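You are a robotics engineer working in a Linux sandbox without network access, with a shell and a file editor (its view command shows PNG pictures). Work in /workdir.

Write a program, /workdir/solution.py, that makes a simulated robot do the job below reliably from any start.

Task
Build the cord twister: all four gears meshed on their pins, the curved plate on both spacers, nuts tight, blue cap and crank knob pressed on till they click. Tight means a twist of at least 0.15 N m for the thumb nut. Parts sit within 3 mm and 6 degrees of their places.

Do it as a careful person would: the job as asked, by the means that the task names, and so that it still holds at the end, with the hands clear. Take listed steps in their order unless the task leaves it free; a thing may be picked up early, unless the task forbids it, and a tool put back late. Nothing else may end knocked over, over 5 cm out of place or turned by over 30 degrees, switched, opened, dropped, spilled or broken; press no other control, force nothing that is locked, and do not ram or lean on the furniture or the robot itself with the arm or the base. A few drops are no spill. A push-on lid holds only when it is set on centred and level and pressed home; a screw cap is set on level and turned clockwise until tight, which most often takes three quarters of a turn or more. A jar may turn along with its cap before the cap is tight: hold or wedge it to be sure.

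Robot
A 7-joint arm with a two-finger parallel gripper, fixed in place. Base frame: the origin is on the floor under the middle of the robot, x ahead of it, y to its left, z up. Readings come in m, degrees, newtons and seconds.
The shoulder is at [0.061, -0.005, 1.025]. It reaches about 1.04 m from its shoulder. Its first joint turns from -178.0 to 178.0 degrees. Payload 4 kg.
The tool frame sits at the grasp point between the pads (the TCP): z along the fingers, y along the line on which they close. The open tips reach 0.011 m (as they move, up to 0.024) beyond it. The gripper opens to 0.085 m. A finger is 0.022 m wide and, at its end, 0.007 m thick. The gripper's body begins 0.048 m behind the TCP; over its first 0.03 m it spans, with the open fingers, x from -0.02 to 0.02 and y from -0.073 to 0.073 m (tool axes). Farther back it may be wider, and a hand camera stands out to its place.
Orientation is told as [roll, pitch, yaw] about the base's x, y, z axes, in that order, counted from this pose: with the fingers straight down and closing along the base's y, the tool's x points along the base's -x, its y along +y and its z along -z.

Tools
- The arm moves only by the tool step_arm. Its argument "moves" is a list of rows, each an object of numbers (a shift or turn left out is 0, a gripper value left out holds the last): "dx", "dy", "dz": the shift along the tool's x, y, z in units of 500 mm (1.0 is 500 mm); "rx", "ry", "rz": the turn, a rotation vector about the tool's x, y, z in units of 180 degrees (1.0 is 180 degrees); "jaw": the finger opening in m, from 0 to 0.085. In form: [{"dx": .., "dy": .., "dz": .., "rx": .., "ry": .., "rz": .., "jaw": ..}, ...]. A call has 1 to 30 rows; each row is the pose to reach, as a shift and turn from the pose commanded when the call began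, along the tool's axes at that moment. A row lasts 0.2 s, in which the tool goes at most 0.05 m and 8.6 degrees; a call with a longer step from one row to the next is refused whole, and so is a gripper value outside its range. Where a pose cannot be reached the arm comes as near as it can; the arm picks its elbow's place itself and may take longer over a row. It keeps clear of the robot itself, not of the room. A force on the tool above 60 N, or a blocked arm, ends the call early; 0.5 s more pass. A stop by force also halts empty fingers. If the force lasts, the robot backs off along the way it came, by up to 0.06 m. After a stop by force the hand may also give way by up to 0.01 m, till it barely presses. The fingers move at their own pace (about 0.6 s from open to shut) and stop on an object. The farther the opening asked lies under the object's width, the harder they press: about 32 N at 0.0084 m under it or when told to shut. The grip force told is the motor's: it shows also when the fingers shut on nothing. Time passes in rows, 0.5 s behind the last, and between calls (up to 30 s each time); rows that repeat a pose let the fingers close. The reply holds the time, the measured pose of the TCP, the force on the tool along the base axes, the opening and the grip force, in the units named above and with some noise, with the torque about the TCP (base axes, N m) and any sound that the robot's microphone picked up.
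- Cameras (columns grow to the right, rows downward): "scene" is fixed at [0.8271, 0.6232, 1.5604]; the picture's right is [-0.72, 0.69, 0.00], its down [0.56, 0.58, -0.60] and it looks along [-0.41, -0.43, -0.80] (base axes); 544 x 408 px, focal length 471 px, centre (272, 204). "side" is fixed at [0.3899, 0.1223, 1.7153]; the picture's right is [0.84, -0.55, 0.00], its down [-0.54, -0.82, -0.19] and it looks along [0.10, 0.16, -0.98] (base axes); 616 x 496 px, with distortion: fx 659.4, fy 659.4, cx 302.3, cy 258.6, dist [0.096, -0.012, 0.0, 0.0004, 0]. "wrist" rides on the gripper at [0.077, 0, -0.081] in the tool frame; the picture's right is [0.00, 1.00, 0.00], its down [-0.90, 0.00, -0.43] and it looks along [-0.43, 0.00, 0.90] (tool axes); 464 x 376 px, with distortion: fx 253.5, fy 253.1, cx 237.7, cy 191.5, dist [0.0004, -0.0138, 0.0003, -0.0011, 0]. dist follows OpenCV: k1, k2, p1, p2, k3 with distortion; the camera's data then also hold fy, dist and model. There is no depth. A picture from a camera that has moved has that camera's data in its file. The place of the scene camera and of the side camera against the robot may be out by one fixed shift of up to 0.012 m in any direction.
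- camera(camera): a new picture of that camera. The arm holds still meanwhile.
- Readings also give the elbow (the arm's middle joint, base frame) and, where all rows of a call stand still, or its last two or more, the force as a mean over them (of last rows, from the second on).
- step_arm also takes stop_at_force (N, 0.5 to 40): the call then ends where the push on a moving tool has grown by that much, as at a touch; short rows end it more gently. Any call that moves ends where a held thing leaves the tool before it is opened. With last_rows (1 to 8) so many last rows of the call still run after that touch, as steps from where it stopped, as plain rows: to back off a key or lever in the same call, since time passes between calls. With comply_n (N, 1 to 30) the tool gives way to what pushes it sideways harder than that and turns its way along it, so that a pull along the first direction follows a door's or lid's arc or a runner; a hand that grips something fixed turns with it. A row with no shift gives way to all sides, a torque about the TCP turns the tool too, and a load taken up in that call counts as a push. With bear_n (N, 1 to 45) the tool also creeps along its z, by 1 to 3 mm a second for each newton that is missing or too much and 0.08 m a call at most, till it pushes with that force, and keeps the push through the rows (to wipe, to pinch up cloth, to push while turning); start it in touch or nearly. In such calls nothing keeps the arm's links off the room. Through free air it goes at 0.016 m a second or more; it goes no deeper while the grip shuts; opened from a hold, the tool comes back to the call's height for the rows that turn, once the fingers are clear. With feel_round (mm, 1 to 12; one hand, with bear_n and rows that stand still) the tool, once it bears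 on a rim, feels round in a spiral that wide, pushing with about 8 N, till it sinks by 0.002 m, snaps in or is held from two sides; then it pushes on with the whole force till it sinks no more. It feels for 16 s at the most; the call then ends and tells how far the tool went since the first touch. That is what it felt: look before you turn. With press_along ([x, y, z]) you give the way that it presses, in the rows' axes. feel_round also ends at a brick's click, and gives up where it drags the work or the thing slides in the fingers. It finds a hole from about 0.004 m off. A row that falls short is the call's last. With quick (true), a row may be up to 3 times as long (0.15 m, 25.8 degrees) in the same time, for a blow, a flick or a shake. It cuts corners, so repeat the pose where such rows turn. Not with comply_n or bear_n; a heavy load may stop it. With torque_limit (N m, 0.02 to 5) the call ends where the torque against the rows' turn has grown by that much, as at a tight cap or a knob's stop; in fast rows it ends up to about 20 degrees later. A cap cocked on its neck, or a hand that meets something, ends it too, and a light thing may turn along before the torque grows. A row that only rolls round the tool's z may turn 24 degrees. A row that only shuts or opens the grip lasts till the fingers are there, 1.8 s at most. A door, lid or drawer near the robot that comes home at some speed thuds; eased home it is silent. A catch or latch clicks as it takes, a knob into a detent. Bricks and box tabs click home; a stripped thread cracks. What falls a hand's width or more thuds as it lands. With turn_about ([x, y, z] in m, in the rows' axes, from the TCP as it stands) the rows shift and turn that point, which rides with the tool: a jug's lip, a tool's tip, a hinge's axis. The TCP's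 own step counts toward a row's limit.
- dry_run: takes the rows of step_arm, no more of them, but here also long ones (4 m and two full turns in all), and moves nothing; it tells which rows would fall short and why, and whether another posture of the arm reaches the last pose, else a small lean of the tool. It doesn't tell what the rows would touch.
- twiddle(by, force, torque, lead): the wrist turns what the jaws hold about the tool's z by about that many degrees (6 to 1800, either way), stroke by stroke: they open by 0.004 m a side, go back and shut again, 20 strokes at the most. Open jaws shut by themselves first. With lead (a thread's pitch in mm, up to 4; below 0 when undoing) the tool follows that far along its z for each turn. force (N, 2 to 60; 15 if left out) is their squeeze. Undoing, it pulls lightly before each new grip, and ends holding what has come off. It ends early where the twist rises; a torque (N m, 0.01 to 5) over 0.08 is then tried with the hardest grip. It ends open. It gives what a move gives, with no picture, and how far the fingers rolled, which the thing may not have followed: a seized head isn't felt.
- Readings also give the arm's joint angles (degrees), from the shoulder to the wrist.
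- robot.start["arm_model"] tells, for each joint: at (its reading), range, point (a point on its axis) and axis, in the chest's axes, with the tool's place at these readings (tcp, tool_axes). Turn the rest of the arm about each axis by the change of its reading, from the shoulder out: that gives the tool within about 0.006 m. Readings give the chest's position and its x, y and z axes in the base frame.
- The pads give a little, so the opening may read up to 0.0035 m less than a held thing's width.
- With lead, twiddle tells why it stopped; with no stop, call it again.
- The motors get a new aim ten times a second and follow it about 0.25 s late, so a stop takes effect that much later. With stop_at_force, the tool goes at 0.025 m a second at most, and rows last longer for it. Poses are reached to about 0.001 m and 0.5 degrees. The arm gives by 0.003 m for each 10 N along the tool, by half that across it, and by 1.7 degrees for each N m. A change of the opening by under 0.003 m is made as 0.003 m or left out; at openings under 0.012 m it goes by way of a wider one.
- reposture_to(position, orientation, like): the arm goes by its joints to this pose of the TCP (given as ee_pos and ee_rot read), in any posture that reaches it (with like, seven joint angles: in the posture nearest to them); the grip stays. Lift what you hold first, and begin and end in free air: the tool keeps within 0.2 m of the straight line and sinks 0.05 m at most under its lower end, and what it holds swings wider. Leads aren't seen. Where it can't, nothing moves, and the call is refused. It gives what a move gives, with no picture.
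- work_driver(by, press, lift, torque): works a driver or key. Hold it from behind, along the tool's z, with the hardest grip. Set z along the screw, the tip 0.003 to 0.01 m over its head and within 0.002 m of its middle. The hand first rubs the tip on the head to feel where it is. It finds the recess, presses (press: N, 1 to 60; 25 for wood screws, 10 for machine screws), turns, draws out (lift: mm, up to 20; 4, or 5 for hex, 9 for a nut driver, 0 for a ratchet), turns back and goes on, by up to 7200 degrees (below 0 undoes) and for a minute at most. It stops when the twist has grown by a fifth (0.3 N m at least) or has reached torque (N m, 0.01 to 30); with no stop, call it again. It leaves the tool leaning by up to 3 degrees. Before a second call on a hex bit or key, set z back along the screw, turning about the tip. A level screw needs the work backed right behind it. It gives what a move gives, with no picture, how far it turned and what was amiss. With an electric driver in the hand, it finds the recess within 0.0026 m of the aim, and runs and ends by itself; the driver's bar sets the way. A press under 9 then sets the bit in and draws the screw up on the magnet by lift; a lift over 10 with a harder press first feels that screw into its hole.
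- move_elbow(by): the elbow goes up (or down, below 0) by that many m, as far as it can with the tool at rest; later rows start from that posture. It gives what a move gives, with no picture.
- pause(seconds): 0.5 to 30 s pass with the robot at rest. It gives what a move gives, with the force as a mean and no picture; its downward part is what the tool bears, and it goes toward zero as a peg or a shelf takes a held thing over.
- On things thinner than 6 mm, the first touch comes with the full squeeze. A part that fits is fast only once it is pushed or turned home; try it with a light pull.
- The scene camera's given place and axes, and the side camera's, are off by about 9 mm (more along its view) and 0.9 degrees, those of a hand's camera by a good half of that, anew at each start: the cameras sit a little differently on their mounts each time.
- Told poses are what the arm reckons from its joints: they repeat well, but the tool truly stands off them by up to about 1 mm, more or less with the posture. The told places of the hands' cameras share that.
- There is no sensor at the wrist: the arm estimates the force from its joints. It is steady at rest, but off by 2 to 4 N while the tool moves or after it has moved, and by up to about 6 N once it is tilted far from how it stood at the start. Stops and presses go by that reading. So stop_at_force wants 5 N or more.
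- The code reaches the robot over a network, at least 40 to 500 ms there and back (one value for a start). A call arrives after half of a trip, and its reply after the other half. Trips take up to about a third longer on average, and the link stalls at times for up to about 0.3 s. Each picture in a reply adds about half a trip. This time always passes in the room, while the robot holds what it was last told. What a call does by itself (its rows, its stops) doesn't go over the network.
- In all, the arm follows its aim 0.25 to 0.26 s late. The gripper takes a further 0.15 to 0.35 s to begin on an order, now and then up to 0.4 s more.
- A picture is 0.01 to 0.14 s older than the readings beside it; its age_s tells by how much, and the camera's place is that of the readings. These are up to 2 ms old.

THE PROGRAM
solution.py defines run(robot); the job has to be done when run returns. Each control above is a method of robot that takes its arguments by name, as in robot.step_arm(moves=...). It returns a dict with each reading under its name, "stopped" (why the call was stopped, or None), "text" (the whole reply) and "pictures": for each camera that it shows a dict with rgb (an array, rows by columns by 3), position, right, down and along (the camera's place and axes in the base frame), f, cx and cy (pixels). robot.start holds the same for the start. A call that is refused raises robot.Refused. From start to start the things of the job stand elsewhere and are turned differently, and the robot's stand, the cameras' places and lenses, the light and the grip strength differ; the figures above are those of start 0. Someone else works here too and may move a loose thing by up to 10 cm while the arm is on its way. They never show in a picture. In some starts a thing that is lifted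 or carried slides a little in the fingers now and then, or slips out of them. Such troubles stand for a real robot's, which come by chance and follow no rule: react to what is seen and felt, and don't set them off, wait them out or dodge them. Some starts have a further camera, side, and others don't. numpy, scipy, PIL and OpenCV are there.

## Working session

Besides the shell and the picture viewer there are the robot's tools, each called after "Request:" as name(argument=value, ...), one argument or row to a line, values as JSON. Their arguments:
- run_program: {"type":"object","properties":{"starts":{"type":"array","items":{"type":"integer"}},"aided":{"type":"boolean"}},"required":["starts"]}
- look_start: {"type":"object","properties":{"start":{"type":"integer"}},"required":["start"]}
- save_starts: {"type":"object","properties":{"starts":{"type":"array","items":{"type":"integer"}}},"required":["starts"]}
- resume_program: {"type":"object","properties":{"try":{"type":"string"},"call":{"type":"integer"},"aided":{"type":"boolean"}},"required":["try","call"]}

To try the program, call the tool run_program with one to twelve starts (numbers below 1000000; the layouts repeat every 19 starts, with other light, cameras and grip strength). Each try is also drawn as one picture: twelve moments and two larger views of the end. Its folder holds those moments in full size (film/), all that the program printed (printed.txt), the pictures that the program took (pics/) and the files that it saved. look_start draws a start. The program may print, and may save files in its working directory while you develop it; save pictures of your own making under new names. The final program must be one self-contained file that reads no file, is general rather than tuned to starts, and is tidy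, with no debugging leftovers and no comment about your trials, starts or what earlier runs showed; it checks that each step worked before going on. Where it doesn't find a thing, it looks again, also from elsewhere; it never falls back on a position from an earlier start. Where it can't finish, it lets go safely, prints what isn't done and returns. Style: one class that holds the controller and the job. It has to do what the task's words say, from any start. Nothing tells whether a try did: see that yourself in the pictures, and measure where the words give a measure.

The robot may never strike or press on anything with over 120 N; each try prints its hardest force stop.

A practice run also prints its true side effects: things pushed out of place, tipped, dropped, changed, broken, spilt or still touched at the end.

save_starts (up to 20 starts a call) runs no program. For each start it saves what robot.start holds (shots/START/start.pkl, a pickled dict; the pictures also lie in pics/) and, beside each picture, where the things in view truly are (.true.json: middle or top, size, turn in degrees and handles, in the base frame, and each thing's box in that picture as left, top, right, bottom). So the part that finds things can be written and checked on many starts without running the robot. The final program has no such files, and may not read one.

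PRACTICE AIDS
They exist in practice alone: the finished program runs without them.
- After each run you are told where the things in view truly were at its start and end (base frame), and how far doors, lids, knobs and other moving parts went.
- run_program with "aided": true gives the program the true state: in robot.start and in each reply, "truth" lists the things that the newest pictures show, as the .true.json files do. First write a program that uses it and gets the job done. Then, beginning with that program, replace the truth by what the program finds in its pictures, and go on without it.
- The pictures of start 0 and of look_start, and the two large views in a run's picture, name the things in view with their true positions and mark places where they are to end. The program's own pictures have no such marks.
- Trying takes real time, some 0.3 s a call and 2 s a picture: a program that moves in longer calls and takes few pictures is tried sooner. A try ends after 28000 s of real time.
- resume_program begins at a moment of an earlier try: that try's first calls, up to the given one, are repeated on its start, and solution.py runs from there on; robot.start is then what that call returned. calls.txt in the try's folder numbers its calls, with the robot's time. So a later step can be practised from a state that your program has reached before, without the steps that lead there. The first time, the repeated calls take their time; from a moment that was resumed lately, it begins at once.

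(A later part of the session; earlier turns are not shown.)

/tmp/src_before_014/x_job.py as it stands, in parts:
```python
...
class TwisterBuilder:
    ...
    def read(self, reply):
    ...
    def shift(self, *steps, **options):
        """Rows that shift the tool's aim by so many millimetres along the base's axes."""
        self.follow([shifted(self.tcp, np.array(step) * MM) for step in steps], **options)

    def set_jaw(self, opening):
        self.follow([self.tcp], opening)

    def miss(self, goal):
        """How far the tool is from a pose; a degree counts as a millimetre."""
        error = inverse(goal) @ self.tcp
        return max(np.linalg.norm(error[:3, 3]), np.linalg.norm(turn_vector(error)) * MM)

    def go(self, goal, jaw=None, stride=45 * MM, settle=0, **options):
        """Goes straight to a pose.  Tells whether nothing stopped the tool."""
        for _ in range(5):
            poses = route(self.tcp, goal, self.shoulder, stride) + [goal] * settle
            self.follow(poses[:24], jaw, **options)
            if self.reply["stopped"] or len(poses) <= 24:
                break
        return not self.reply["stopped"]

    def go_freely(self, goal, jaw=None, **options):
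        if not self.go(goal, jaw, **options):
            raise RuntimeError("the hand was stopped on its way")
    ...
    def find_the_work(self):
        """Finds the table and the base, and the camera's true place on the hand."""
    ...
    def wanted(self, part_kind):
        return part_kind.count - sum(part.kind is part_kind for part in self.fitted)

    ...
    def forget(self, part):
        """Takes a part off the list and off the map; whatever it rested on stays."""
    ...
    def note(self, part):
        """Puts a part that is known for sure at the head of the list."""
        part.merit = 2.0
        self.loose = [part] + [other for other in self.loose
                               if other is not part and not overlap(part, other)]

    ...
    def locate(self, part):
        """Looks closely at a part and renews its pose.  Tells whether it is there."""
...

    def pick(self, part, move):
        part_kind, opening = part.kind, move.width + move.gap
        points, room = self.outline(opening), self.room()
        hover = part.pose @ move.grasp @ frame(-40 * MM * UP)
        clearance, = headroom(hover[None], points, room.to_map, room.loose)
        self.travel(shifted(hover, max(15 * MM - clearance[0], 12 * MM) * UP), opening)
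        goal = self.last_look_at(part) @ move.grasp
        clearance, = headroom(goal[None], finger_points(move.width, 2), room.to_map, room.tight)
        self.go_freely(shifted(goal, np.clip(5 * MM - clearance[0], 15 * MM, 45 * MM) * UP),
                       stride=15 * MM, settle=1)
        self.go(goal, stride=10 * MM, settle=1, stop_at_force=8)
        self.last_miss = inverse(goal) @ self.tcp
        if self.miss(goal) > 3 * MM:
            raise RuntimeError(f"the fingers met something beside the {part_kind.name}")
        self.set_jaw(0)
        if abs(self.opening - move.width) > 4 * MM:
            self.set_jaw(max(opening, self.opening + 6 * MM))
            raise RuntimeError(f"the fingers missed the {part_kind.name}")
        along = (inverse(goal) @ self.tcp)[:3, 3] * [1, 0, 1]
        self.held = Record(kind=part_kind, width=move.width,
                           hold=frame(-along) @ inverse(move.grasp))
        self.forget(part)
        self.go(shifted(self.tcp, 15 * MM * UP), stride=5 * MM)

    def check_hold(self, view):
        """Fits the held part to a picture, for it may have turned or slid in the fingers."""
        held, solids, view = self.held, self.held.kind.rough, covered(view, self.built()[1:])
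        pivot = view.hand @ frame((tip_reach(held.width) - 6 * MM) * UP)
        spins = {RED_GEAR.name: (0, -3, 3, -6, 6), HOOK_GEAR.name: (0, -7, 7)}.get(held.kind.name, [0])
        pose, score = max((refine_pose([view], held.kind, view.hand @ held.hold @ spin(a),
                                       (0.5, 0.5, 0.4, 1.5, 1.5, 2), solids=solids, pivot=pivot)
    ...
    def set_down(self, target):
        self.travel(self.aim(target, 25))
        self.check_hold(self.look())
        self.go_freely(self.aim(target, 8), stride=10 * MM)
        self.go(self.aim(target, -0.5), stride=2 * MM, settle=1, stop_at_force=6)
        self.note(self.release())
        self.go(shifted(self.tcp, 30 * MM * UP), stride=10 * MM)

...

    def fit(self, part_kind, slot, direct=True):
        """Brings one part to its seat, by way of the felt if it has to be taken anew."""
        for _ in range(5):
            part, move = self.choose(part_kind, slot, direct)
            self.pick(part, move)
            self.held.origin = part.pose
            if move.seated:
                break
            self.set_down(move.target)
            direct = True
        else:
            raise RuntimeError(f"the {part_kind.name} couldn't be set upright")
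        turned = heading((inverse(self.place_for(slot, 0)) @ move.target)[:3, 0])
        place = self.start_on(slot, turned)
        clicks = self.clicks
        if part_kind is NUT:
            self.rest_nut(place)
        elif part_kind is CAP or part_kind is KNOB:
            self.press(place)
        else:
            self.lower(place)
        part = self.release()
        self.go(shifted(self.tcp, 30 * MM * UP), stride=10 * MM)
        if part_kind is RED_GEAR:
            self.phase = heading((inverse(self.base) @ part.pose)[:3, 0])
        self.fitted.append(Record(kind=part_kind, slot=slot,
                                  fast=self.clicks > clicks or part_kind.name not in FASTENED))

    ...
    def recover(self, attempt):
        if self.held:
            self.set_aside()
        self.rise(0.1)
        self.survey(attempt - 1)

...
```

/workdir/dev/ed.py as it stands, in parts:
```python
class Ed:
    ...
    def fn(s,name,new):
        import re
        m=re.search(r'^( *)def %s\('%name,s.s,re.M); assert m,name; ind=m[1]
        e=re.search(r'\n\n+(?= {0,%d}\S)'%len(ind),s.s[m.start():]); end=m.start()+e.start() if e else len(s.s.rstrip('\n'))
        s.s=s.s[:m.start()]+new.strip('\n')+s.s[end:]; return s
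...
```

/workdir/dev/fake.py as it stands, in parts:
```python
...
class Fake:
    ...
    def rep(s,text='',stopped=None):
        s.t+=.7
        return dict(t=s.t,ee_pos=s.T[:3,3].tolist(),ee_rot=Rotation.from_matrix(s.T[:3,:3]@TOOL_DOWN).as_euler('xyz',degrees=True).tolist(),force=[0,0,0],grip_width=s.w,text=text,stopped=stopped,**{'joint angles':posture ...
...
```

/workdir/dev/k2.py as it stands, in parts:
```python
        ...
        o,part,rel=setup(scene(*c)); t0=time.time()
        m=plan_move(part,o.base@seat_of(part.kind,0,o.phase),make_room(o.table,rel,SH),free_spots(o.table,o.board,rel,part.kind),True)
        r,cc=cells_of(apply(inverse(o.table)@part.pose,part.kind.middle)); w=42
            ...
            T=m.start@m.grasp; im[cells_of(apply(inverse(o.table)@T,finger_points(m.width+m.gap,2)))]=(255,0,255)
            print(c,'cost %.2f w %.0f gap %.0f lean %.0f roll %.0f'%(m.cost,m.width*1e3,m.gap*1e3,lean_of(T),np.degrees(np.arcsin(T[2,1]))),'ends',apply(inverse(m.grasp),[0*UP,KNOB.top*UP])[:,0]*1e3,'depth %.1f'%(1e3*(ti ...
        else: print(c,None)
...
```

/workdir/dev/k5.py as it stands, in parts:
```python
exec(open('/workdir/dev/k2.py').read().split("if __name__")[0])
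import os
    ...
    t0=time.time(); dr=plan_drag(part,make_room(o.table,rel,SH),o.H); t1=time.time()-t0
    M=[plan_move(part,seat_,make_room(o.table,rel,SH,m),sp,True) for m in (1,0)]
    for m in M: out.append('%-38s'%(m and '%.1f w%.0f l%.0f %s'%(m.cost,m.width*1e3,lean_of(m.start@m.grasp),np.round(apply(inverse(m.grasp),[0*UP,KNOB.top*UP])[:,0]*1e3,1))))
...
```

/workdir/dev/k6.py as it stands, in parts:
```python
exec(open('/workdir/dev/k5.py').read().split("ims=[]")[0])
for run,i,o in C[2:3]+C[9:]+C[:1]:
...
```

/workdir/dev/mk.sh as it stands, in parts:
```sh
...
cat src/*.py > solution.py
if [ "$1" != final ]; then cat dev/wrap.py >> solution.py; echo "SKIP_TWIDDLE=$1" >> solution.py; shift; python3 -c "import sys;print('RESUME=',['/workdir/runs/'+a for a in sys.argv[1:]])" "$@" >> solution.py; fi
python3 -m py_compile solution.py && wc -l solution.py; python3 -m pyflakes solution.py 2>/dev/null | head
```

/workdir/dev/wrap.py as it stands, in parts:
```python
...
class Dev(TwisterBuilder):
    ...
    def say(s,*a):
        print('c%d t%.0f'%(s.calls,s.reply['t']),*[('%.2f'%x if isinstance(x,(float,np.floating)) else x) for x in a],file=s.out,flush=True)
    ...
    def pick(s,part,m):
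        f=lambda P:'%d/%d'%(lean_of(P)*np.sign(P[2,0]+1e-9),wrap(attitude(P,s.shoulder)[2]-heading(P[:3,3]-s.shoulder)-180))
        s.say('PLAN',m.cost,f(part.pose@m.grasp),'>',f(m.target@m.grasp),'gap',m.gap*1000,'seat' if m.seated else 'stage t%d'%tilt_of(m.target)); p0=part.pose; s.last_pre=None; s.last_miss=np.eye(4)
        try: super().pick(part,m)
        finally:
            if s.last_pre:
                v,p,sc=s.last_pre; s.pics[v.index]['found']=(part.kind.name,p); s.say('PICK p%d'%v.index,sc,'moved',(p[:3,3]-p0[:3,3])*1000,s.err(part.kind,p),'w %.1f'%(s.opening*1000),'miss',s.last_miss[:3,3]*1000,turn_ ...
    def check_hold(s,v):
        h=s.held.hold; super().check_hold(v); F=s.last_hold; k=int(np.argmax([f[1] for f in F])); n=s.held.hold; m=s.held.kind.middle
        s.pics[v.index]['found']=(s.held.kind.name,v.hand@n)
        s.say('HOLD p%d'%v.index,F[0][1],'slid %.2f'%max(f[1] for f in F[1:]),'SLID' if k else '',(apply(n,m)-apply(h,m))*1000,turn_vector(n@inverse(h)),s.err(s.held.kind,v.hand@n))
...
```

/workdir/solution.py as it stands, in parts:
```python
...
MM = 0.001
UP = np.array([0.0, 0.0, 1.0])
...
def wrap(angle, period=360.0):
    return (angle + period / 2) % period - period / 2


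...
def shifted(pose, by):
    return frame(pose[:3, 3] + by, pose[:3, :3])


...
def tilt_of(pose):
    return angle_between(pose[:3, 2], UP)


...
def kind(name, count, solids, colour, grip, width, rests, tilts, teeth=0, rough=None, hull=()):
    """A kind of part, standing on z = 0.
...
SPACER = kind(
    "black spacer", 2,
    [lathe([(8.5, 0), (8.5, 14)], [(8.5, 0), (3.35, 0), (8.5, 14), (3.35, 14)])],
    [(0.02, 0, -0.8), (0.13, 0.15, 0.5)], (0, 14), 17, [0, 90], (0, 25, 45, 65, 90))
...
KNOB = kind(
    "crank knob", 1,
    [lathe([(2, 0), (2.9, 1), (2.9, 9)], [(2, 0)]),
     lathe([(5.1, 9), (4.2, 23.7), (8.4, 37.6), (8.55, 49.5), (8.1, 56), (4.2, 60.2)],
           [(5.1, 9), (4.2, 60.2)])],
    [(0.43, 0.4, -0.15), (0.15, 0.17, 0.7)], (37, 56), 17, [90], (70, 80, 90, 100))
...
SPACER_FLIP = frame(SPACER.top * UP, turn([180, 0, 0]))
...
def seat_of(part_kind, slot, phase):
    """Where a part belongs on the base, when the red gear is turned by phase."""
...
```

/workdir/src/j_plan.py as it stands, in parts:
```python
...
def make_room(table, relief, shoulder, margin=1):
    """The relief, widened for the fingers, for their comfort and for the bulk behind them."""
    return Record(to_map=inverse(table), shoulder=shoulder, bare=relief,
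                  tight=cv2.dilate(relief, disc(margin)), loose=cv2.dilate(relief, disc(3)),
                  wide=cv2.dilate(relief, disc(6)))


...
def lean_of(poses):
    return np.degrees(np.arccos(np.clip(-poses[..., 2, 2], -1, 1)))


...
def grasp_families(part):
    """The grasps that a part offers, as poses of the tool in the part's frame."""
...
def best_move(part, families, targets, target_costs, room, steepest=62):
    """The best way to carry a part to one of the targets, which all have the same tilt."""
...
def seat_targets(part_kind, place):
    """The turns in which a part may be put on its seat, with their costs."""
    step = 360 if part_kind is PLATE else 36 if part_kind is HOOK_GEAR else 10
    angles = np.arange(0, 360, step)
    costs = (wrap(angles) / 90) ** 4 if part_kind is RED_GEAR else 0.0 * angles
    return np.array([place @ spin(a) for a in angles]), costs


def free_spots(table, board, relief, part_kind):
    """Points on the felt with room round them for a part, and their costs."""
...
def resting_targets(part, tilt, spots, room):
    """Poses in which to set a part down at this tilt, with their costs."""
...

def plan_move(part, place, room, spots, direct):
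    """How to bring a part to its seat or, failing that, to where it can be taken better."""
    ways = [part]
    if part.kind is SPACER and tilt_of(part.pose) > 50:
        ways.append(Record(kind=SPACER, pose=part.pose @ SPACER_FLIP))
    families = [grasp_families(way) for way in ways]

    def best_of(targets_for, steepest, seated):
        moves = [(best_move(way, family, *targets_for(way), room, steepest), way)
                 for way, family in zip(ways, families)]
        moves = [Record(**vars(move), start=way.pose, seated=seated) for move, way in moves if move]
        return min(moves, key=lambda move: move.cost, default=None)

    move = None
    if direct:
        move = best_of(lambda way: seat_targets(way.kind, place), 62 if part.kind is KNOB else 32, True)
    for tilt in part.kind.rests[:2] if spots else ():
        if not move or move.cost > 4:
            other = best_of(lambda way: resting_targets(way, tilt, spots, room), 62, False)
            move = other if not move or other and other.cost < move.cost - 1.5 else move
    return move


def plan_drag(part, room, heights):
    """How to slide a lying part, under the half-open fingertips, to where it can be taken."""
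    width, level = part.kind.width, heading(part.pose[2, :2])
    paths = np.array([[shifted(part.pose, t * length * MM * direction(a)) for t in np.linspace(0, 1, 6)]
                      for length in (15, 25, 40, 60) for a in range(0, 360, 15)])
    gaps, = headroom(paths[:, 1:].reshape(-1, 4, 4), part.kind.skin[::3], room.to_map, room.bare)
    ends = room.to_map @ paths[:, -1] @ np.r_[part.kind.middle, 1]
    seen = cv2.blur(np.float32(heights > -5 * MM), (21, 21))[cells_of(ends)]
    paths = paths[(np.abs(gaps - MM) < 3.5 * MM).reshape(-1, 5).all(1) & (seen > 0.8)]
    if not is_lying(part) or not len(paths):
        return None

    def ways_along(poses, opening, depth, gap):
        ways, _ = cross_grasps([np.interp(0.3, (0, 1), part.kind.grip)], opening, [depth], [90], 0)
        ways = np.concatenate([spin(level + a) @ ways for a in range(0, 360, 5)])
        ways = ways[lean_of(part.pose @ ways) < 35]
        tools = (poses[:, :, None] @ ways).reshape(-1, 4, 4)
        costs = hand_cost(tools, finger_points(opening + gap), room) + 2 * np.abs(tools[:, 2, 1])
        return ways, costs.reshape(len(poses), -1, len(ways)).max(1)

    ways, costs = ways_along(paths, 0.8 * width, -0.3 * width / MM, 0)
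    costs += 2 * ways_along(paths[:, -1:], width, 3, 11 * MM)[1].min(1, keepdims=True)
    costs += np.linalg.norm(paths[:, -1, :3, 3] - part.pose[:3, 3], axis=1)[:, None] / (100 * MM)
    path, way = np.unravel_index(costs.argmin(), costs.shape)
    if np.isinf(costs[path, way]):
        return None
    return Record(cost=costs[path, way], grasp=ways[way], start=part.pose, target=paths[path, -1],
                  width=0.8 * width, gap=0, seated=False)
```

```bash
cd /workdir && export OMP_NUM_THREADS=1 && cat > /tmp/e3.py <<'EOF'
exec(open('/workdir/dev/ed.py').read())
with Ed('src/j_plan.py') as e:
    e.rep('''                  width=0.8 * width, gap=0, seated=False)''','''                  width=0.8 * width, gap=0, way="drag")''')
    e.rep('''    def best_of(targets_for, steepest, seated):
        moves = [(best_move(way, family, *targets_for(way), room, steepest), way)
                 for way, family in zip(ways, families)]
        moves = [Record(**vars(move), start=way.pose, seated=seated) for move, way in moves if move]
''','''    def best_of(targets_for, steepest, way):
        moves = [(best_move(twin, family, *targets_for(twin), room, steepest), twin)
                 for twin, family in zip(twins, families)]
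        moves = [Record(**vars(move), start=twin.pose, way=way) for move, twin in moves if move]
''')
    e.rep('''    ways = [part]
    if part.kind is SPACER and tilt_of(part.pose) > 50:
        ways.append(Record(kind=SPACER, pose=part.pose @ SPACER_FLIP))
    families = [grasp_families(way) for way in ways]
''','''    twins = [part]
    if part.kind is SPACER and tilt_of(part.pose) > 50:
        twins.append(Record(kind=SPACER, pose=part.pose @ SPACER_FLIP))
    families = [grasp_families(twin) for twin in twins]
''')
    e.rep('''    move = None
    if direct:
        move = best_of(lambda way: seat_targets(way.kind, place), 62 if part.kind is KNOB else 32, True)
''','''    move = best_of(lambda twin: seat_targets(twin.kind, place), 62 if part.kind is KNOB else 32, "fit")
''')
    e.rep('''best_of(lambda way: resting_targets(way, tilt, spots, room), 62, False)''','''best_of(lambda twin: resting_targets(twin, tilt, spots, room), 62, "stage")''')
    e.rep('''def plan_move(part, place, room, spots, direct):''','''def plan_move(part, place, room, spots):''')
with Ed('src/x_job.py') as e:
    e.fn('choose','''    def plan_for(self, part, slot):
        """The next move of a part: to its seat, to the felt, or out of a tight spot."""
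        relief, place = self.relief(part), self.base @ seat_of(part.kind, slot, self.phase)
        room, spots = self.room(part), free_spots(self.table, self.board, relief, part.kind)
        move = plan_move(part, place, room, spots)
        if not move or move.way == "stage" and move.cost > 5:
            move = plan_drag(part, room, self.heights) or move
        return move or plan_move(part, place, make_room(self.table, relief, self.shoulder, 0), spots)

    def choose(self, part_kind, slot):
        """Finds a part of this kind that can be moved, and how."""
        unfound = self.wanted(part_kind)
        for part in [part for part in self.loose if part.kind is part_kind]:
            if not unfound or not any(part is other for other in self.loose):
                continue
            if not self.locate(part):
                self.loose = [other for other in self.loose if other is not part]
                if part.merit > 1:
                    raise RuntimeError(f"the {part_kind.name} isn't where it was")
                continue
            unfound -= 1
            move = self.plan_for(part, slot)
            if move:
                part.pose = move.start
                return part, move
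        raise RuntimeError(f"no {part_kind.name} was found that can be taken")
''')
    e.rep('''    def pick(self, part, move):
        part_kind, opening = part.kind, move.width + move.gap
''','''    def reach_for(self, part, move):
        """Brings the opened fingers down to a part.  Returns the pose that was aimed at."""
        opening = move.width + move.gap
''')
    e.rep('''        if self.miss(goal) > 3 * MM:
            raise RuntimeError(f"the fingers met something beside the {part_kind.name}")
        self.set_jaw(0)
        if abs(self.opening - move.width) > 4 * MM:
            self.set_jaw(max(opening, self.opening + 6 * MM))
''','''        if self.miss(goal) > 3 * MM:
            raise RuntimeError(f"the fingers met something beside the {part.kind.name}")
        return goal

    def drag(self, part, move):
        self.reach_for(part, move)
        step = (move.target - move.start)[:3, 3] / MM
        self.shift(*np.outer(np.clip(np.arange(-5, 22) / 20, 0, 1), step), bear_n=6)
        self.go(shifted(self.tcp, 30 * MM * UP), stride=8 * MM)
        self.forget(part)
        self.note(Record(kind=part.kind, pose=move.target))

    def pick(self, part, move):
        part_kind, goal = part.kind, self.reach_for(part, move)
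        self.set_jaw(0)
        if abs(self.opening - move.width) > 4 * MM:
            self.set_jaw(max(move.width + move.gap, self.opening + 6 * MM))
''')
    e.rep('''        self.held = Record(kind=part_kind, width=move.width,
''','''        self.held = Record(kind=part_kind, width=move.width, origin=part.pose,
''')
    e.rep('''    def fit(self, part_kind, slot, direct=True):''','''    def fit(self, part_kind, slot):''')
    e.rep('''        for _ in range(5):
            part, move = self.choose(part_kind, slot, direct)
            self.pick(part, move)
            self.held.origin = part.pose
            if move.seated:
                break
            self.set_down(move.target)
            direct = True
''','''        for _ in range(6):
            part, move = self.choose(part_kind, slot)
            if move.way == "drag":
                self.drag(part, move)
                continue
            self.pick(part, move)
            if move.way == "fit":
                break
            self.set_down(move.target)
''')
s=open('dev/wrap.py').read()
s=s.replace("'seat' if m.seated else 'stage t%d'%tilt_of(m.target))","m.way,'t%d w%.0f'%(tilt_of(m.target),m.width*1e3))")
s=s.replace("    def check_hold(s,v):","""    def drag(s,part,m):
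        s.say('DRAG',m.cost,'lean %d'%lean_of(part.pose@m.grasp),(m.target-m.start)[:3,3]*1e3); super().drag(part,m)
    def check_hold(s,v):""")
open('dev/wrap.py','w').write(s)
for f in ('dev/k5.py','dev/k2.py'):
    s=open(f).read().replace(',sp,True)',',sp)').replace('part.kind),True)','part.kind))').replace('m.seated','m.way'); open(f,'w').write(s)
EOF
python3 /tmp/e3.py; cat > dev/exp_knob.py <<'EOF'

def run(robot):
    d=Dev(robot); d.find_the_work(); d.step='knob'
    try:
      for k in range(4):
        try:
            part,move=d.choose(KNOB,0)
            if move.way=='drag': d.drag(part,move); print('dragged'); continue
            if move.way=='fit': print('would fit, cost %.1f'%move.cost); break
            d.pick(part,move); w=d.opening; d.set_down(move.target); print('staged w %.1f'%(w*1e3),'move w %.0f'%(move.width*1e3))
        except RuntimeError as t:
            print('FAILED',t)
            for k in range(2):
                try: d.recover(k+2); break
                except RuntimeError as t: print(t)
    finally: pickle.dump(d.pics,open('log.pkl','wb'))
EOF
dev/mk.sh 0; python3 dev/fake.py 3 | tail -5; python3 dev/fake.py 8 | tail; grep -c DRAG /tmp/f_start8/log.txt; cat dev/exp_knob.py >> solution.py; python3 dev/fake.py 8 | tail
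```

```text
2192 solution.py
The cord twister is built.
real 12.850198984146118
The cord twister is built.
real 14.014962673187256
1
dragged
staged w 17.0 move w 17
would fit, cost 2.4
real 3.480912208557129
```

Request:
run_program(
  starts=[8,122,141,160,0,114,133,152],
)

```text
start 8: the program ran to its end; ended at 136 s after 84 calls; force stops 0; side effects: none; picture: runs/015_start8/film.png
truly, at the start (base frame, m): twister base middle [0.489, 0.419, 0.788], turned -45.0 degrees; big red gear middle [0.247, 0.607, 0.764], turned 92.0 degrees; white hook gear middle [0.368, 0.505, 0.782], turned 149.0 degrees; white hook gear middle [0.763, 0.257, 0.773], turned 61.0 degrees; white hook gear middle [0.547, 0.236, 0.782], turned 35.0 degrees; black spacer middle [0.389, 0.395, 0.766], turned 159.0 degrees; black spacer middle [0.601, 0.466, 0.757], turned 20.0 degrees; curved keeper plate middle [0.647, 0.293, 0.77], turned -135.0 degrees; thumb nut middle [0.611, 0.175, 0.761], turned -94.0 degrees; thumb nut middle [0.334, 0.419, 0.766], turned 18.0 degrees; blue hub cap middle [0.443, 0.331, 0.766], turned -59.0 degrees; crank knob middle [0.458, 0.607, 0.758], turned 61.0 degrees; grey felt board middle [0.484, 0.414, 0.76], turned -45.0 degrees
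truly, at the end (base frame, m): twister base middle [0.489, 0.419, 0.788], turned -45.0 degrees; big red gear middle [0.247, 0.607, 0.764], turned 92.0 degrees; white hook gear middle [0.368, 0.505, 0.782], turned 149.0 degrees; white hook gear middle [0.763, 0.257, 0.773], turned 61.0 degrees; white hook gear middle [0.547, 0.236, 0.782], turned 35.0 degrees; black spacer middle [0.389, 0.395, 0.766], turned 159.0 degrees; black spacer middle [0.601, 0.466, 0.757], turned 20.0 degrees; curved keeper plate middle [0.647, 0.293, 0.77], turned -135.0 degrees; thumb nut middle [0.611, 0.175, 0.761], turned -94.0 degrees; thumb nut middle [0.334, 0.419, 0.766], turned 18.0 degrees; blue hub cap middle [0.443, 0.331, 0.766], turned -59.0 degrees; crank knob middle [0.417, 0.577, 0.767], turned 49.0 degrees; grey felt board middle [0.484, 0.414, 0.76], turned -45.0 degrees; counter key middle [0.543, 0.588, 0.807], slid to -0.0 (shut 0.0, open 0.005); number wheel middle [0.525, 0.601, 0.777], turned to -0.0 degrees (shut 0.0, open 360.0); row counter middle [0.53, 0.601, 0.775], turned -45.0 degrees
truly, parts that move: counter key slides from 0 (shut) to 5 (open) mm: -0 at the start, -0 to -0 on the way, -0 at the end; number wheel turns from 0 (shut) to 360 (open) degrees: -0 at the start, -0 to -0 on the way, -0 at the end; winder crank turns from 0 (shut) to 360 (open) degrees: 0 at the start, 0 to 0 on the way, 0 at the end; yellow weft row slides from 0 (shut) to 90 (open) mm: 60 at the start, 60 to 60 on the way, 60 at the end; winder spindle turns from 0 (shut) to 360 (open) degrees: 0 at the start, 0 to 0 on the way, 0 at the end; kitchen scale tare button slides from 0 (shut) to 2 (open) mm: -0 at the start, -0 to -0 on the way, -0 at the end
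dragged
staged w 10.9 move w 10
would fit, cost 2.3

start 122: the program ran to its end; ended at 145 s after 85 calls; force stops 0; side effects: none; picture: runs/015_start122/film.png
truly, at the start (base frame, m): twister base middle [0.489, 0.419, 0.788], turned -45.0 degrees; big red gear middle [0.247, 0.607, 0.764], turned 92.0 degrees; white hook gear middle [0.367, 0.505, 0.782], turned 149.0 degrees; white hook gear middle [0.763, 0.257, 0.773], turned 61.0 degrees; white hook gear middle [0.547, 0.236, 0.782], turned 35.0 degrees; black spacer middle [0.389, 0.395, 0.766], turned 159.0 degrees; black spacer middle [0.601, 0.466, 0.757], turned 20.0 degrees; curved keeper plate middle [0.647, 0.294, 0.77], turned -135.0 degrees; thumb nut middle [0.611, 0.175, 0.761], turned -94.0 degrees; thumb nut middle [0.334, 0.419, 0.766], turned 18.0 degrees; blue hub cap middle [0.443, 0.331, 0.766], turned -59.0 degrees; crank knob middle [0.458, 0.607, 0.758], turned 61.0 degrees; grey felt board middle [0.484, 0.414, 0.76], turned -45.0 degrees
truly, at the end (base frame, m): twister base middle [0.489, 0.419, 0.788], turned -45.0 degrees; big red gear middle [0.247, 0.607, 0.764], turned 92.0 degrees; white hook gear middle [0.367, 0.505, 0.782], turned 149.0 degrees; white hook gear middle [0.763, 0.257, 0.773], turned 61.0 degrees; white hook gear middle [0.547, 0.236, 0.782], turned 35.0 degrees; black spacer middle [0.389, 0.395, 0.766], turned 159.0 degrees; black spacer middle [0.601, 0.466, 0.757], turned 20.0 degrees; curved keeper plate middle [0.647, 0.294, 0.77], turned -135.0 degrees; thumb nut middle [0.611, 0.175, 0.761], turned -94.0 degrees; thumb nut middle [0.334, 0.419, 0.766], turned 18.0 degrees; blue hub cap middle [0.443, 0.331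, 0.766], turned -59.0 degrees; crank knob middle [0.416, 0.577, 0.767], turned 47.0 degrees; grey felt board middle [0.484, 0.414, 0.76], turned -45.0 degrees; counter key middle [0.543, 0.589, 0.807], slid to -0.0 (shut 0.0, open 0.005); number wheel middle [0.524, 0.601, 0.777], turned to -0.0 degrees (shut 0.0, open 360.0); row counter middle [0.53, 0.601, 0.775], turned -45.0 degrees
truly, parts that move: counter key slides from 0 (shut) to 5 (open) mm: -0 at the start, -0 to -0 on the way, -0 at the end; number wheel turns from 0 (shut) to 360 (open) degrees: -0 at the start, -0 to -0 on the way, -0 at the end; winder crank turns from 0 (shut) to 360 (open) degrees: 0 at the start, 0 to 0 on the way, 0 at the end; yellow weft row slides from 0 (shut) to 90 (open) mm: 60 at the start, 60 to 60 on the way, 60 at the end; winder spindle turns from 0 (shut) to 360 (open) degrees: 0 at the start, 0 to 0 on the way, 0 at the end; kitchen scale tare button slides from 0 (shut) to 2 (open) mm: -0 at the start, -0 to -0 on the way, -0 at the end
dragged
staged w 16.9 move w 17
would fit, cost 2.3

start 141: the program ran to its end; ended at 247 s after 145 calls; force stops 0; side effects: none; picture: runs/015_start141/film.png
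truly, at the start (base frame, m): twister base middle [0.489, 0.419, 0.788], turned -45.0 degrees; big red gear middle [0.247, 0.607, 0.764], turned 92.0 degrees; white hook gear middle [0.368, 0.505, 0.782], turned 149.0 degrees; white hook gear middle [0.763, 0.257, 0.773], turned 61.0 degrees; white hook gear middle [0.547, 0.236, 0.782], turned 35.0 degrees; black spacer middle [0.389, 0.395, 0.766], turned 159.0 degrees; black spacer middle [0.601, 0.466, 0.757], turned 20.0 degrees; curved keeper plate middle [0.647, 0.293, 0.77], turned -135.0 degrees; thumb nut middle [0.611, 0.175, 0.761], turned -94.0 degrees; thumb nut middle [0.334, 0.419, 0.766], turned 18.0 degrees; blue hub cap middle [0.443, 0.331, 0.766], turned -59.0 degrees; crank knob middle [0.458, 0.607, 0.758], turned 61.0 degrees; grey felt board middle [0.484, 0.414, 0.76], turned -45.0 degrees; counter key middle [0.543, 0.588, 0.807], slid to -0.0 (shut 0.0, open 0.005); number wheel middle [0.525, 0.601, 0.777], turned to -0.0 degrees (shut 0.0, open 360.0); row counter middle [0.53, 0.601, 0.775], turned -45.0 degrees
truly, at the end (base frame, m): twister base middle [0.489, 0.419, 0.788], turned -45.0 degrees; big red gear middle [0.247, 0.607, 0.764], turned 92.0 degrees; white hook gear middle [0.368, 0.505, 0.782], turned 149.0 degrees; white hook gear middle [0.763, 0.257, 0.773], turned 61.0 degrees; white hook gear middle [0.547, 0.236, 0.782], turned 35.0 degrees; black spacer middle [0.389, 0.395, 0.766], turned 159.0 degrees; black spacer middle [0.601, 0.466, 0.757], turned 20.0 degrees; curved keeper plate middle [0.647, 0.293, 0.77], turned -135.0 degrees; thumb nut middle [0.611, 0.175, 0.761], turned -94.0 degrees; thumb nut middle [0.334, 0.419, 0.766], turned 18.0 degrees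; blue hub cap middle [0.443, 0.331, 0.766], turned -59.0 degrees; crank knob middle [0.419, 0.575, 0.768], turned 54.0 degrees; sponge middle [-0.014, 0.82, 0.766]; kitchen scale tare button middle [0.268, 0.869, 0.769], slid to -0.0 (shut 0.0, open 0.002); index card middle [0.385, 0.767, 0.75], turned -45.0 degrees; kitchen scale middle [0.29, 0.969, 0.759], turned -45.0 degrees
truly, parts that move: counter key slides from 0 (shut) to 5 (open) mm: -0 at the start, -0 to -0 on the way, -0 at the end; number wheel turns from 0 (shut) to 360 (open) degrees: -0 at the start, -0 to -0 on the way, -0 at the end; winder crank turns from 0 (shut) to 360 (open) degrees: 0 at the start, 0 to 0 on the way, 0 at the end; yellow weft row slides from 0 (shut) to 90 (open) mm: 60 at the start, 60 to 60 on the way, 60 at the end; winder spindle turns from 0 (shut) to 360 (open) degrees: 0 at the start, 0 to 0 on the way, 0 at the end; kitchen scale tare button slides from 0 (shut) to 2 (open) mm: -0 at the start, -0 to -0 on the way, -0 at the end
dragged
staged w 16.7 move w 17
FAILED the crank knob isn't where it was
FAILED no crank knob was found that can be taken

start 160: the program ran to its end; ended at 165 s after 84 calls; force stops 0; side effects: none; picture: runs/015_start160/film.png
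truly, at the start (base frame, m): twister base middle [0.489, 0.419, 0.788], turned -45.0 degrees; big red gear middle [0.247, 0.607, 0.764], turned 92.0 degrees; white hook gear middle [0.368, 0.505, 0.782], turned 149.0 degrees; white hook gear middle [0.763, 0.257, 0.773], turned 61.0 degrees; white hook gear middle [0.547, 0.236, 0.782], turned 35.0 degrees; black spacer middle [0.389, 0.395, 0.766], turned 159.0 degrees; black spacer middle [0.601, 0.466, 0.757], turned 20.0 degrees; curved keeper plate middle [0.647, 0.293, 0.77], turned -135.0 degrees; thumb nut middle [0.611, 0.175, 0.761], turned -94.0 degrees; thumb nut middle [0.334, 0.419, 0.766], turned 18.0 degrees; blue hub cap middle [0.443, 0.331, 0.766], turned -59.0 degrees; crank knob middle [0.458, 0.607, 0.758], turned 61.0 degrees; grey felt board middle [0.484, 0.414, 0.76], turned -45.0 degrees; counter key middle [0.543, 0.588, 0.807], slid to -0.0 (shut 0.0, open 0.005); number wheel middle [0.525, 0.601, 0.777], turned to -0.0 degrees (shut 0.0, open 360.0); row counter middle [0.53, 0.601, 0.775], turned -45.0 degrees
truly, at the end (base frame, m): twister base middle [0.489, 0.419, 0.788], turned -45.0 degrees; big red gear middle [0.247, 0.607, 0.764], turned 92.0 degrees; white hook gear middle [0.368, 0.505, 0.782], turned 149.0 degrees; white hook gear middle [0.763, 0.257, 0.773], turned 61.0 degrees; white hook gear middle [0.547, 0.236, 0.782], turned 35.0 degrees; black spacer middle [0.389, 0.395, 0.766], turned 159.0 degrees; black spacer middle [0.601, 0.466, 0.757], turned 20.0 degrees; curved keeper plate middle [0.647, 0.293, 0.77], turned -135.0 degrees; thumb nut middle [0.611, 0.175, 0.761], turned -94.0 degrees; thumb nut middle [0.334, 0.419, 0.766], turned 18.0 degrees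; blue hub cap middle [0.443, 0.331, 0.766], turned -59.0 degrees; crank knob middle [0.414, 0.569, 0.768], turned 41.0 degrees; grey felt board middle [0.484, 0.414, 0.76], turned -45.0 degrees; counter key middle [0.543, 0.588, 0.807], slid to -0.0 (shut 0.0, open 0.005); number wheel middle [0.525, 0.601, 0.777], turned to -0.0 degrees (shut 0.0, open 360.0); row counter middle [0.53, 0.601, 0.775], turned -45.0 degrees
truly, parts that move: counter key slides from 0 (shut) to 5 (open) mm: -0 at the start, -0 to -0 on the way, -0 at the end; number wheel turns from 0 (shut) to 360 (open) degrees: -0 at the start, -0 to -0 on the way, -0 at the end; winder crank turns from 0 (shut) to 360 (open) degrees: 0 at the start, 0 to 0 on the way, 0 at the end; yellow weft row slides from 0 (shut) to 90 (open) mm: 60 at the start, 60 to 60 on the way, 60 at the end; winder spindle turns from 0 (shut) to 360 (open) degrees: 0 at the start, 0 to 0 on the way, 0 at the end; kitchen scale tare button slides from 0 (shut) to 2 (open) mm: -0 at the start, -0 to -0 on the way, -0 at the end
dragged
staged w 10.8 move w 10
would fit, cost 2.3

start 0: the program ran to its end; ended at 112 s after 67 calls; force stops 0; side effects: none; picture: runs/015_start0/film.png
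truly, at the start (base frame, m): twister base middle [0.525, 0.383, 0.788], turned -45.0 degrees; big red gear middle [0.442, 0.601, 0.773], turned -62.0 degrees; white hook gear middle [0.614, 0.304, 0.782], turned 165.0 degrees; white hook gear middle [0.738, 0.176, 0.773], turned -89.0 degrees; white hook gear middle [0.472, 0.259, 0.778], turned -40.0 degrees; black spacer middle [0.66, 0.4, 0.757], turned -173.0 degrees; black spacer middle [0.416, 0.482, 0.766], turned 80.0 degrees; curved keeper plate middle [0.682, 0.258, 0.77], turned -135.0 degrees; thumb nut middle [0.351, 0.382, 0.758], turned -17.0 degrees; thumb nut middle [0.56, 0.204, 0.766], turned -58.0 degrees; blue hub cap middle [0.295, 0.455, 0.766], turned -131.0 degrees; crank knob middle [0.528, 0.539, 0.758], turned 61.0 degrees
truly, at the end (base frame, m): twister base middle [0.525, 0.383, 0.788], turned -45.0 degrees; big red gear middle [0.442, 0.601, 0.773], turned -62.0 degrees; white hook gear middle [0.614, 0.304, 0.782], turned 165.0 degrees; white hook gear middle [0.738, 0.176, 0.773], turned -89.0 degrees; white hook gear middle [0.472, 0.259, 0.778], turned -40.0 degrees; black spacer middle [0.66, 0.4, 0.757], turned -173.0 degrees; black spacer middle [0.416, 0.482, 0.766], turned 80.0 degrees; curved keeper plate middle [0.682, 0.258, 0.77], turned -135.0 degrees; thumb nut middle [0.351, 0.382, 0.758], turned -17.0 degrees; thumb nut middle [0.56, 0.204, 0.766], turned -58.0 degrees; blue hub cap middle [0.295, 0.456, 0.766], turned -131.0 degrees; crank knob middle [0.345, 0.499, 0.767], turned 41.0 degrees; grey felt board middle [0.52, 0.379, 0.76], turned -45.0 degrees; number wheel middle [0.56, 0.566, 0.777], turned to -0.0 degrees (shut 0.0, open 360.0); counter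 key middle [0.578, 0.553, 0.807], slid to -0.0 (shut 0.0, open 0.005); row counter middle [0.565, 0.566, 0.775], turned -45.0 degrees
truly, parts that move: counter key slides from 0 (shut) to 5 (open) mm: -0 at the start, -0 to -0 on the way, -0 at the end; number wheel turns from 0 (shut) to 360 (open) degrees: -0 at the start, -0 to -0 on the way, -0 at the end; winder crank turns from 0 (shut) to 360 (open) degrees: 0 at the start, 0 to 0 on the way, 0 at the end; yellow weft row slides from 0 (shut) to 90 (open) mm: 60 at the start, 60 to 60 on the way, 60 at the end; winder spindle turns from 0 (shut) to 360 (open) degrees: 0 at the start, 0 to 0 on the way, 0 at the end; kitchen scale tare button slides from 0 (shut) to 2 (open) mm: -0 at the start, -0 to -0 on the way, -0 at the end
staged w 59.2 move w 60
would fit, cost 2.3

start 114: the program ran to its end; ended at 102 s after 68 calls; force stops 0; side effects: none; picture: runs/015_start114/film.png
truly, at the start (base frame, m): twister base middle [0.525, 0.383, 0.788], turned -45.0 degrees; big red gear middle [0.443, 0.601, 0.773], turned -62.0 degrees; white hook gear middle [0.614, 0.304, 0.782], turned 165.0 degrees; white hook gear middle [0.738, 0.175, 0.773], turned -89.0 degrees; white hook gear middle [0.472, 0.258, 0.778], turned -40.0 degrees; black spacer middle [0.66, 0.4, 0.757], turned -173.0 degrees; black spacer middle [0.416, 0.482, 0.766], turned 80.0 degrees; curved keeper plate middle [0.682, 0.258, 0.77], turned -135.0 degrees; thumb nut middle [0.351, 0.382, 0.758], turned -17.0 degrees; thumb nut middle [0.56, 0.204, 0.766], turned -59.0 degrees; blue hub cap middle [0.296, 0.455, 0.766], turned -131.0 degrees; crank knob middle [0.528, 0.539, 0.758], turned 61.0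 degrees; grey felt board middle [0.52, 0.378, 0.76], turned -45.0 degrees
truly, at the end (base frame, m): twister base middle [0.525, 0.383, 0.788], turned -45.0 degrees; big red gear middle [0.443, 0.601, 0.773], turned -62.0 degrees; white hook gear middle [0.614, 0.304, 0.782], turned 165.0 degrees; white hook gear middle [0.738, 0.175, 0.773], turned -89.0 degrees; white hook gear middle [0.472, 0.258, 0.778], turned -40.0 degrees; black spacer middle [0.66, 0.4, 0.757], turned -173.0 degrees; black spacer middle [0.416, 0.482, 0.766], turned 80.0 degrees; curved keeper plate middle [0.683, 0.258, 0.77], turned -135.0 degrees; thumb nut middle [0.351, 0.382, 0.758], turned -17.0 degrees; thumb nut middle [0.56, 0.204, 0.766], turned -59.0 degrees; blue hub cap middle [0.296, 0.455, 0.766], turned -131.0 degrees; crank knob middle [0.344, 0.5, 0.767], turned 41.0 degrees; grey felt board middle [0.52, 0.378, 0.76], turned -45.0 degrees; number wheel middle [0.56, 0.566, 0.777], turned to -0.0 degrees (shut 0.0, open 360.0); counter key middle [0.578, 0.553, 0.807], slid to -0.0 (shut 0.0, open 0.005); row counter middle [0.566, 0.566, 0.775], turned -45.0 degrees
truly, parts that move: counter key slides from 0 (shut) to 5 (open) mm: -0 at the start, -0 to -0 on the way, -0 at the end; number wheel turns from 0 (shut) to 360 (open) degrees: -0 at the start, -0 to -0 on the way, -0 at the end; winder crank turns from 0 (shut) to 360 (open) degrees: 0 at the start, 0 to 0 on the way, 0 at the end; yellow weft row slides from 0 (shut) to 90 (open) mm: 60 at the start, 60 to 60 on the way, 60 at the end; winder spindle turns from 0 (shut) to 360 (open) degrees: 0 at the start, 0 to 0 on the way, 0 at the end; kitchen scale tare button slides from 0 (shut) to 2 (open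) mm: -0 at the start, -0 to -0 on the way, -0 at the end
staged w 59.6 move w 60
would fit, cost 2.2

start 133: the program ran to its end; ended at 112 s after 67 calls; force stops 0; side effects: none; picture: runs/015_start133/film.png
truly, at the start (base frame, m): twister base middle [0.525, 0.383, 0.788], turned -45.0 degrees; big red gear middle [0.442, 0.601, 0.773], turned -62.0 degrees; white hook gear middle [0.614, 0.304, 0.782], turned 165.0 degrees; white hook gear middle [0.738, 0.176, 0.773], turned -89.0 degrees; white hook gear middle [0.472, 0.259, 0.778], turned -40.0 degrees; black spacer middle [0.66, 0.4, 0.757], turned -173.0 degrees; black spacer middle [0.416, 0.482, 0.766], turned 80.0 degrees; curved keeper plate middle [0.682, 0.258, 0.77], turned -135.0 degrees; thumb nut middle [0.351, 0.382, 0.758], turned -17.0 degrees; thumb nut middle [0.56, 0.204, 0.766], turned -58.0 degrees; blue hub cap middle [0.295, 0.455, 0.766], turned -131.0 degrees; crank knob middle [0.528, 0.539, 0.758], turned 61.0 degrees; grey felt board middle [0.52, 0.379, 0.76], turned -45.0 degrees
truly, at the end (base frame, m): twister base middle [0.525, 0.383, 0.788], turned -45.0 degrees; big red gear middle [0.442, 0.601, 0.773], turned -62.0 degrees; white hook gear middle [0.614, 0.304, 0.782], turned 165.0 degrees; white hook gear middle [0.738, 0.176, 0.773], turned -89.0 degrees; white hook gear middle [0.472, 0.259, 0.778], turned -40.0 degrees; black spacer middle [0.66, 0.4, 0.757], turned -173.0 degrees; black spacer middle [0.416, 0.482, 0.766], turned 80.0 degrees; curved keeper plate middle [0.682, 0.258, 0.77], turned -135.0 degrees; thumb nut middle [0.351, 0.382, 0.758], turned -17.0 degrees; thumb nut middle [0.56, 0.204, 0.766], turned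 -58.0 degrees; blue hub cap middle [0.295, 0.455, 0.766], turned -131.0 degrees; crank knob middle [0.344, 0.5, 0.767], turned 42.0 degrees; grey felt board middle [0.52, 0.379, 0.76], turned -45.0 degrees; number wheel middle [0.56, 0.566, 0.777], turned to -0.0 degrees (shut 0.0, open 360.0); counter key middle [0.578, 0.553, 0.807], slid to -0.0 (shut 0.0, open 0.005); row counter middle [0.565, 0.566, 0.775], turned -45.0 degrees
truly, parts that move: counter key slides from 0 (shut) to 5 (open) mm: -0 at the start, -0 to -0 on the way, -0 at the end; number wheel turns from 0 (shut) to 360 (open) degrees: -0 at the start, -0 to -0 on the way, -0 at the end; winder crank turns from 0 (shut) to 360 (open) degrees: 0 at the start, 0 to 0 on the way, 0 at the end; yellow weft row slides from 0 (shut) to 90 (open) mm: 60 at the start, 60 to 60 on the way, 60 at the end; winder spindle turns from 0 (shut) to 360 (open) degrees: 0 at the start, 0 to 0 on the way, 0 at the end; kitchen scale tare button slides from 0 (shut) to 2 (open) mm: -0 at the start, -0 to -0 on the way, -0 at the end
staged w 59.2 move w 60
would fit, cost 2.3

start 152: the program ran to its end; ended at 273 s after 170 calls; force stops 0; side effects: none; picture: runs/015_start152/film.png
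truly, at the start (base frame, m): twister base middle [0.525, 0.383, 0.788], turned -45.0 degrees; big red gear middle [0.442, 0.601, 0.773], turned -62.0 degrees; white hook gear middle [0.614, 0.304, 0.782], turned 165.0 degrees; white hook gear middle [0.738, 0.176, 0.773], turned -89.0 degrees; white hook gear middle [0.472, 0.259, 0.778], turned -40.0 degrees; black spacer middle [0.66, 0.4, 0.757], turned -173.0 degrees; black spacer middle [0.416, 0.482, 0.766], turned 80.0 degrees; curved keeper plate middle [0.682, 0.258, 0.77], turned -135.0 degrees; thumb nut middle [0.351, 0.382, 0.758], turned -17.0 degrees; thumb nut middle [0.56, 0.204, 0.766], turned -58.0 degrees; blue hub cap middle [0.295, 0.455, 0.766], turned -131.0 degrees; crank knob middle [0.528, 0.539, 0.758], turned 61.0 degrees
truly, at the end (base frame, m): twister base middle [0.525, 0.383, 0.788], turned -45.0 degrees; big red gear middle [0.442, 0.601, 0.773], turned -62.0 degrees; white hook gear middle [0.614, 0.304, 0.782], turned 165.0 degrees; white hook gear middle [0.738, 0.176, 0.773], turned -89.0 degrees; white hook gear middle [0.472, 0.259, 0.778], turned -40.0 degrees; black spacer middle [0.66, 0.4, 0.757], turned -173.0 degrees; black spacer middle [0.416, 0.482, 0.766], turned 80.0 degrees; curved keeper plate middle [0.682, 0.258, 0.77], turned -135.0 degrees; thumb nut middle [0.351, 0.382, 0.758], turned -17.0 degrees; thumb nut middle [0.56, 0.204, 0.766], turned -58.0 degrees; blue hub cap middle [0.295, 0.455, 0.766], turned -131.0 degrees; crank knob middle [0.528, 0.539, 0.758], turned 61.0 degrees; kitchen scale tare button middle [0.303, 0.834, 0.769], slid to -0.0 (shut 0.0, open 0.002); sponge middle [0.021, 0.785, 0.766]; index card middle [0.42, 0.732,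 0.75], turned -45.0 degrees; kitchen scale middle [0.325, 0.934, 0.759], turned -45.0 degrees
truly, parts that move: counter key slides from 0 (shut) to 5 (open) mm: -0 at the start, -0 to -0 on the way, -0 at the end; number wheel turns from 0 (shut) to 360 (open) degrees: -0 at the start, -0 to -0 on the way, -0 at the end; winder crank turns from 0 (shut) to 360 (open) degrees: 0 at the start, 0 to 0 on the way, 0 at the end; winder spindle turns from 0 (shut) to 360 (open) degrees: 0 at the start, 0 to 0 on the way, 0 at the end; kitchen scale tare button slides from 0 (shut) to 2 (open) mm: -0 at the start, -0 to -0 on the way, -0 at the end
FAILED no crank knob was found that can be taken
FAILED no crank knob was found that can be taken
FAILED no crank knob was found that can be taken
FAILED no crank knob was found that can be taken
```

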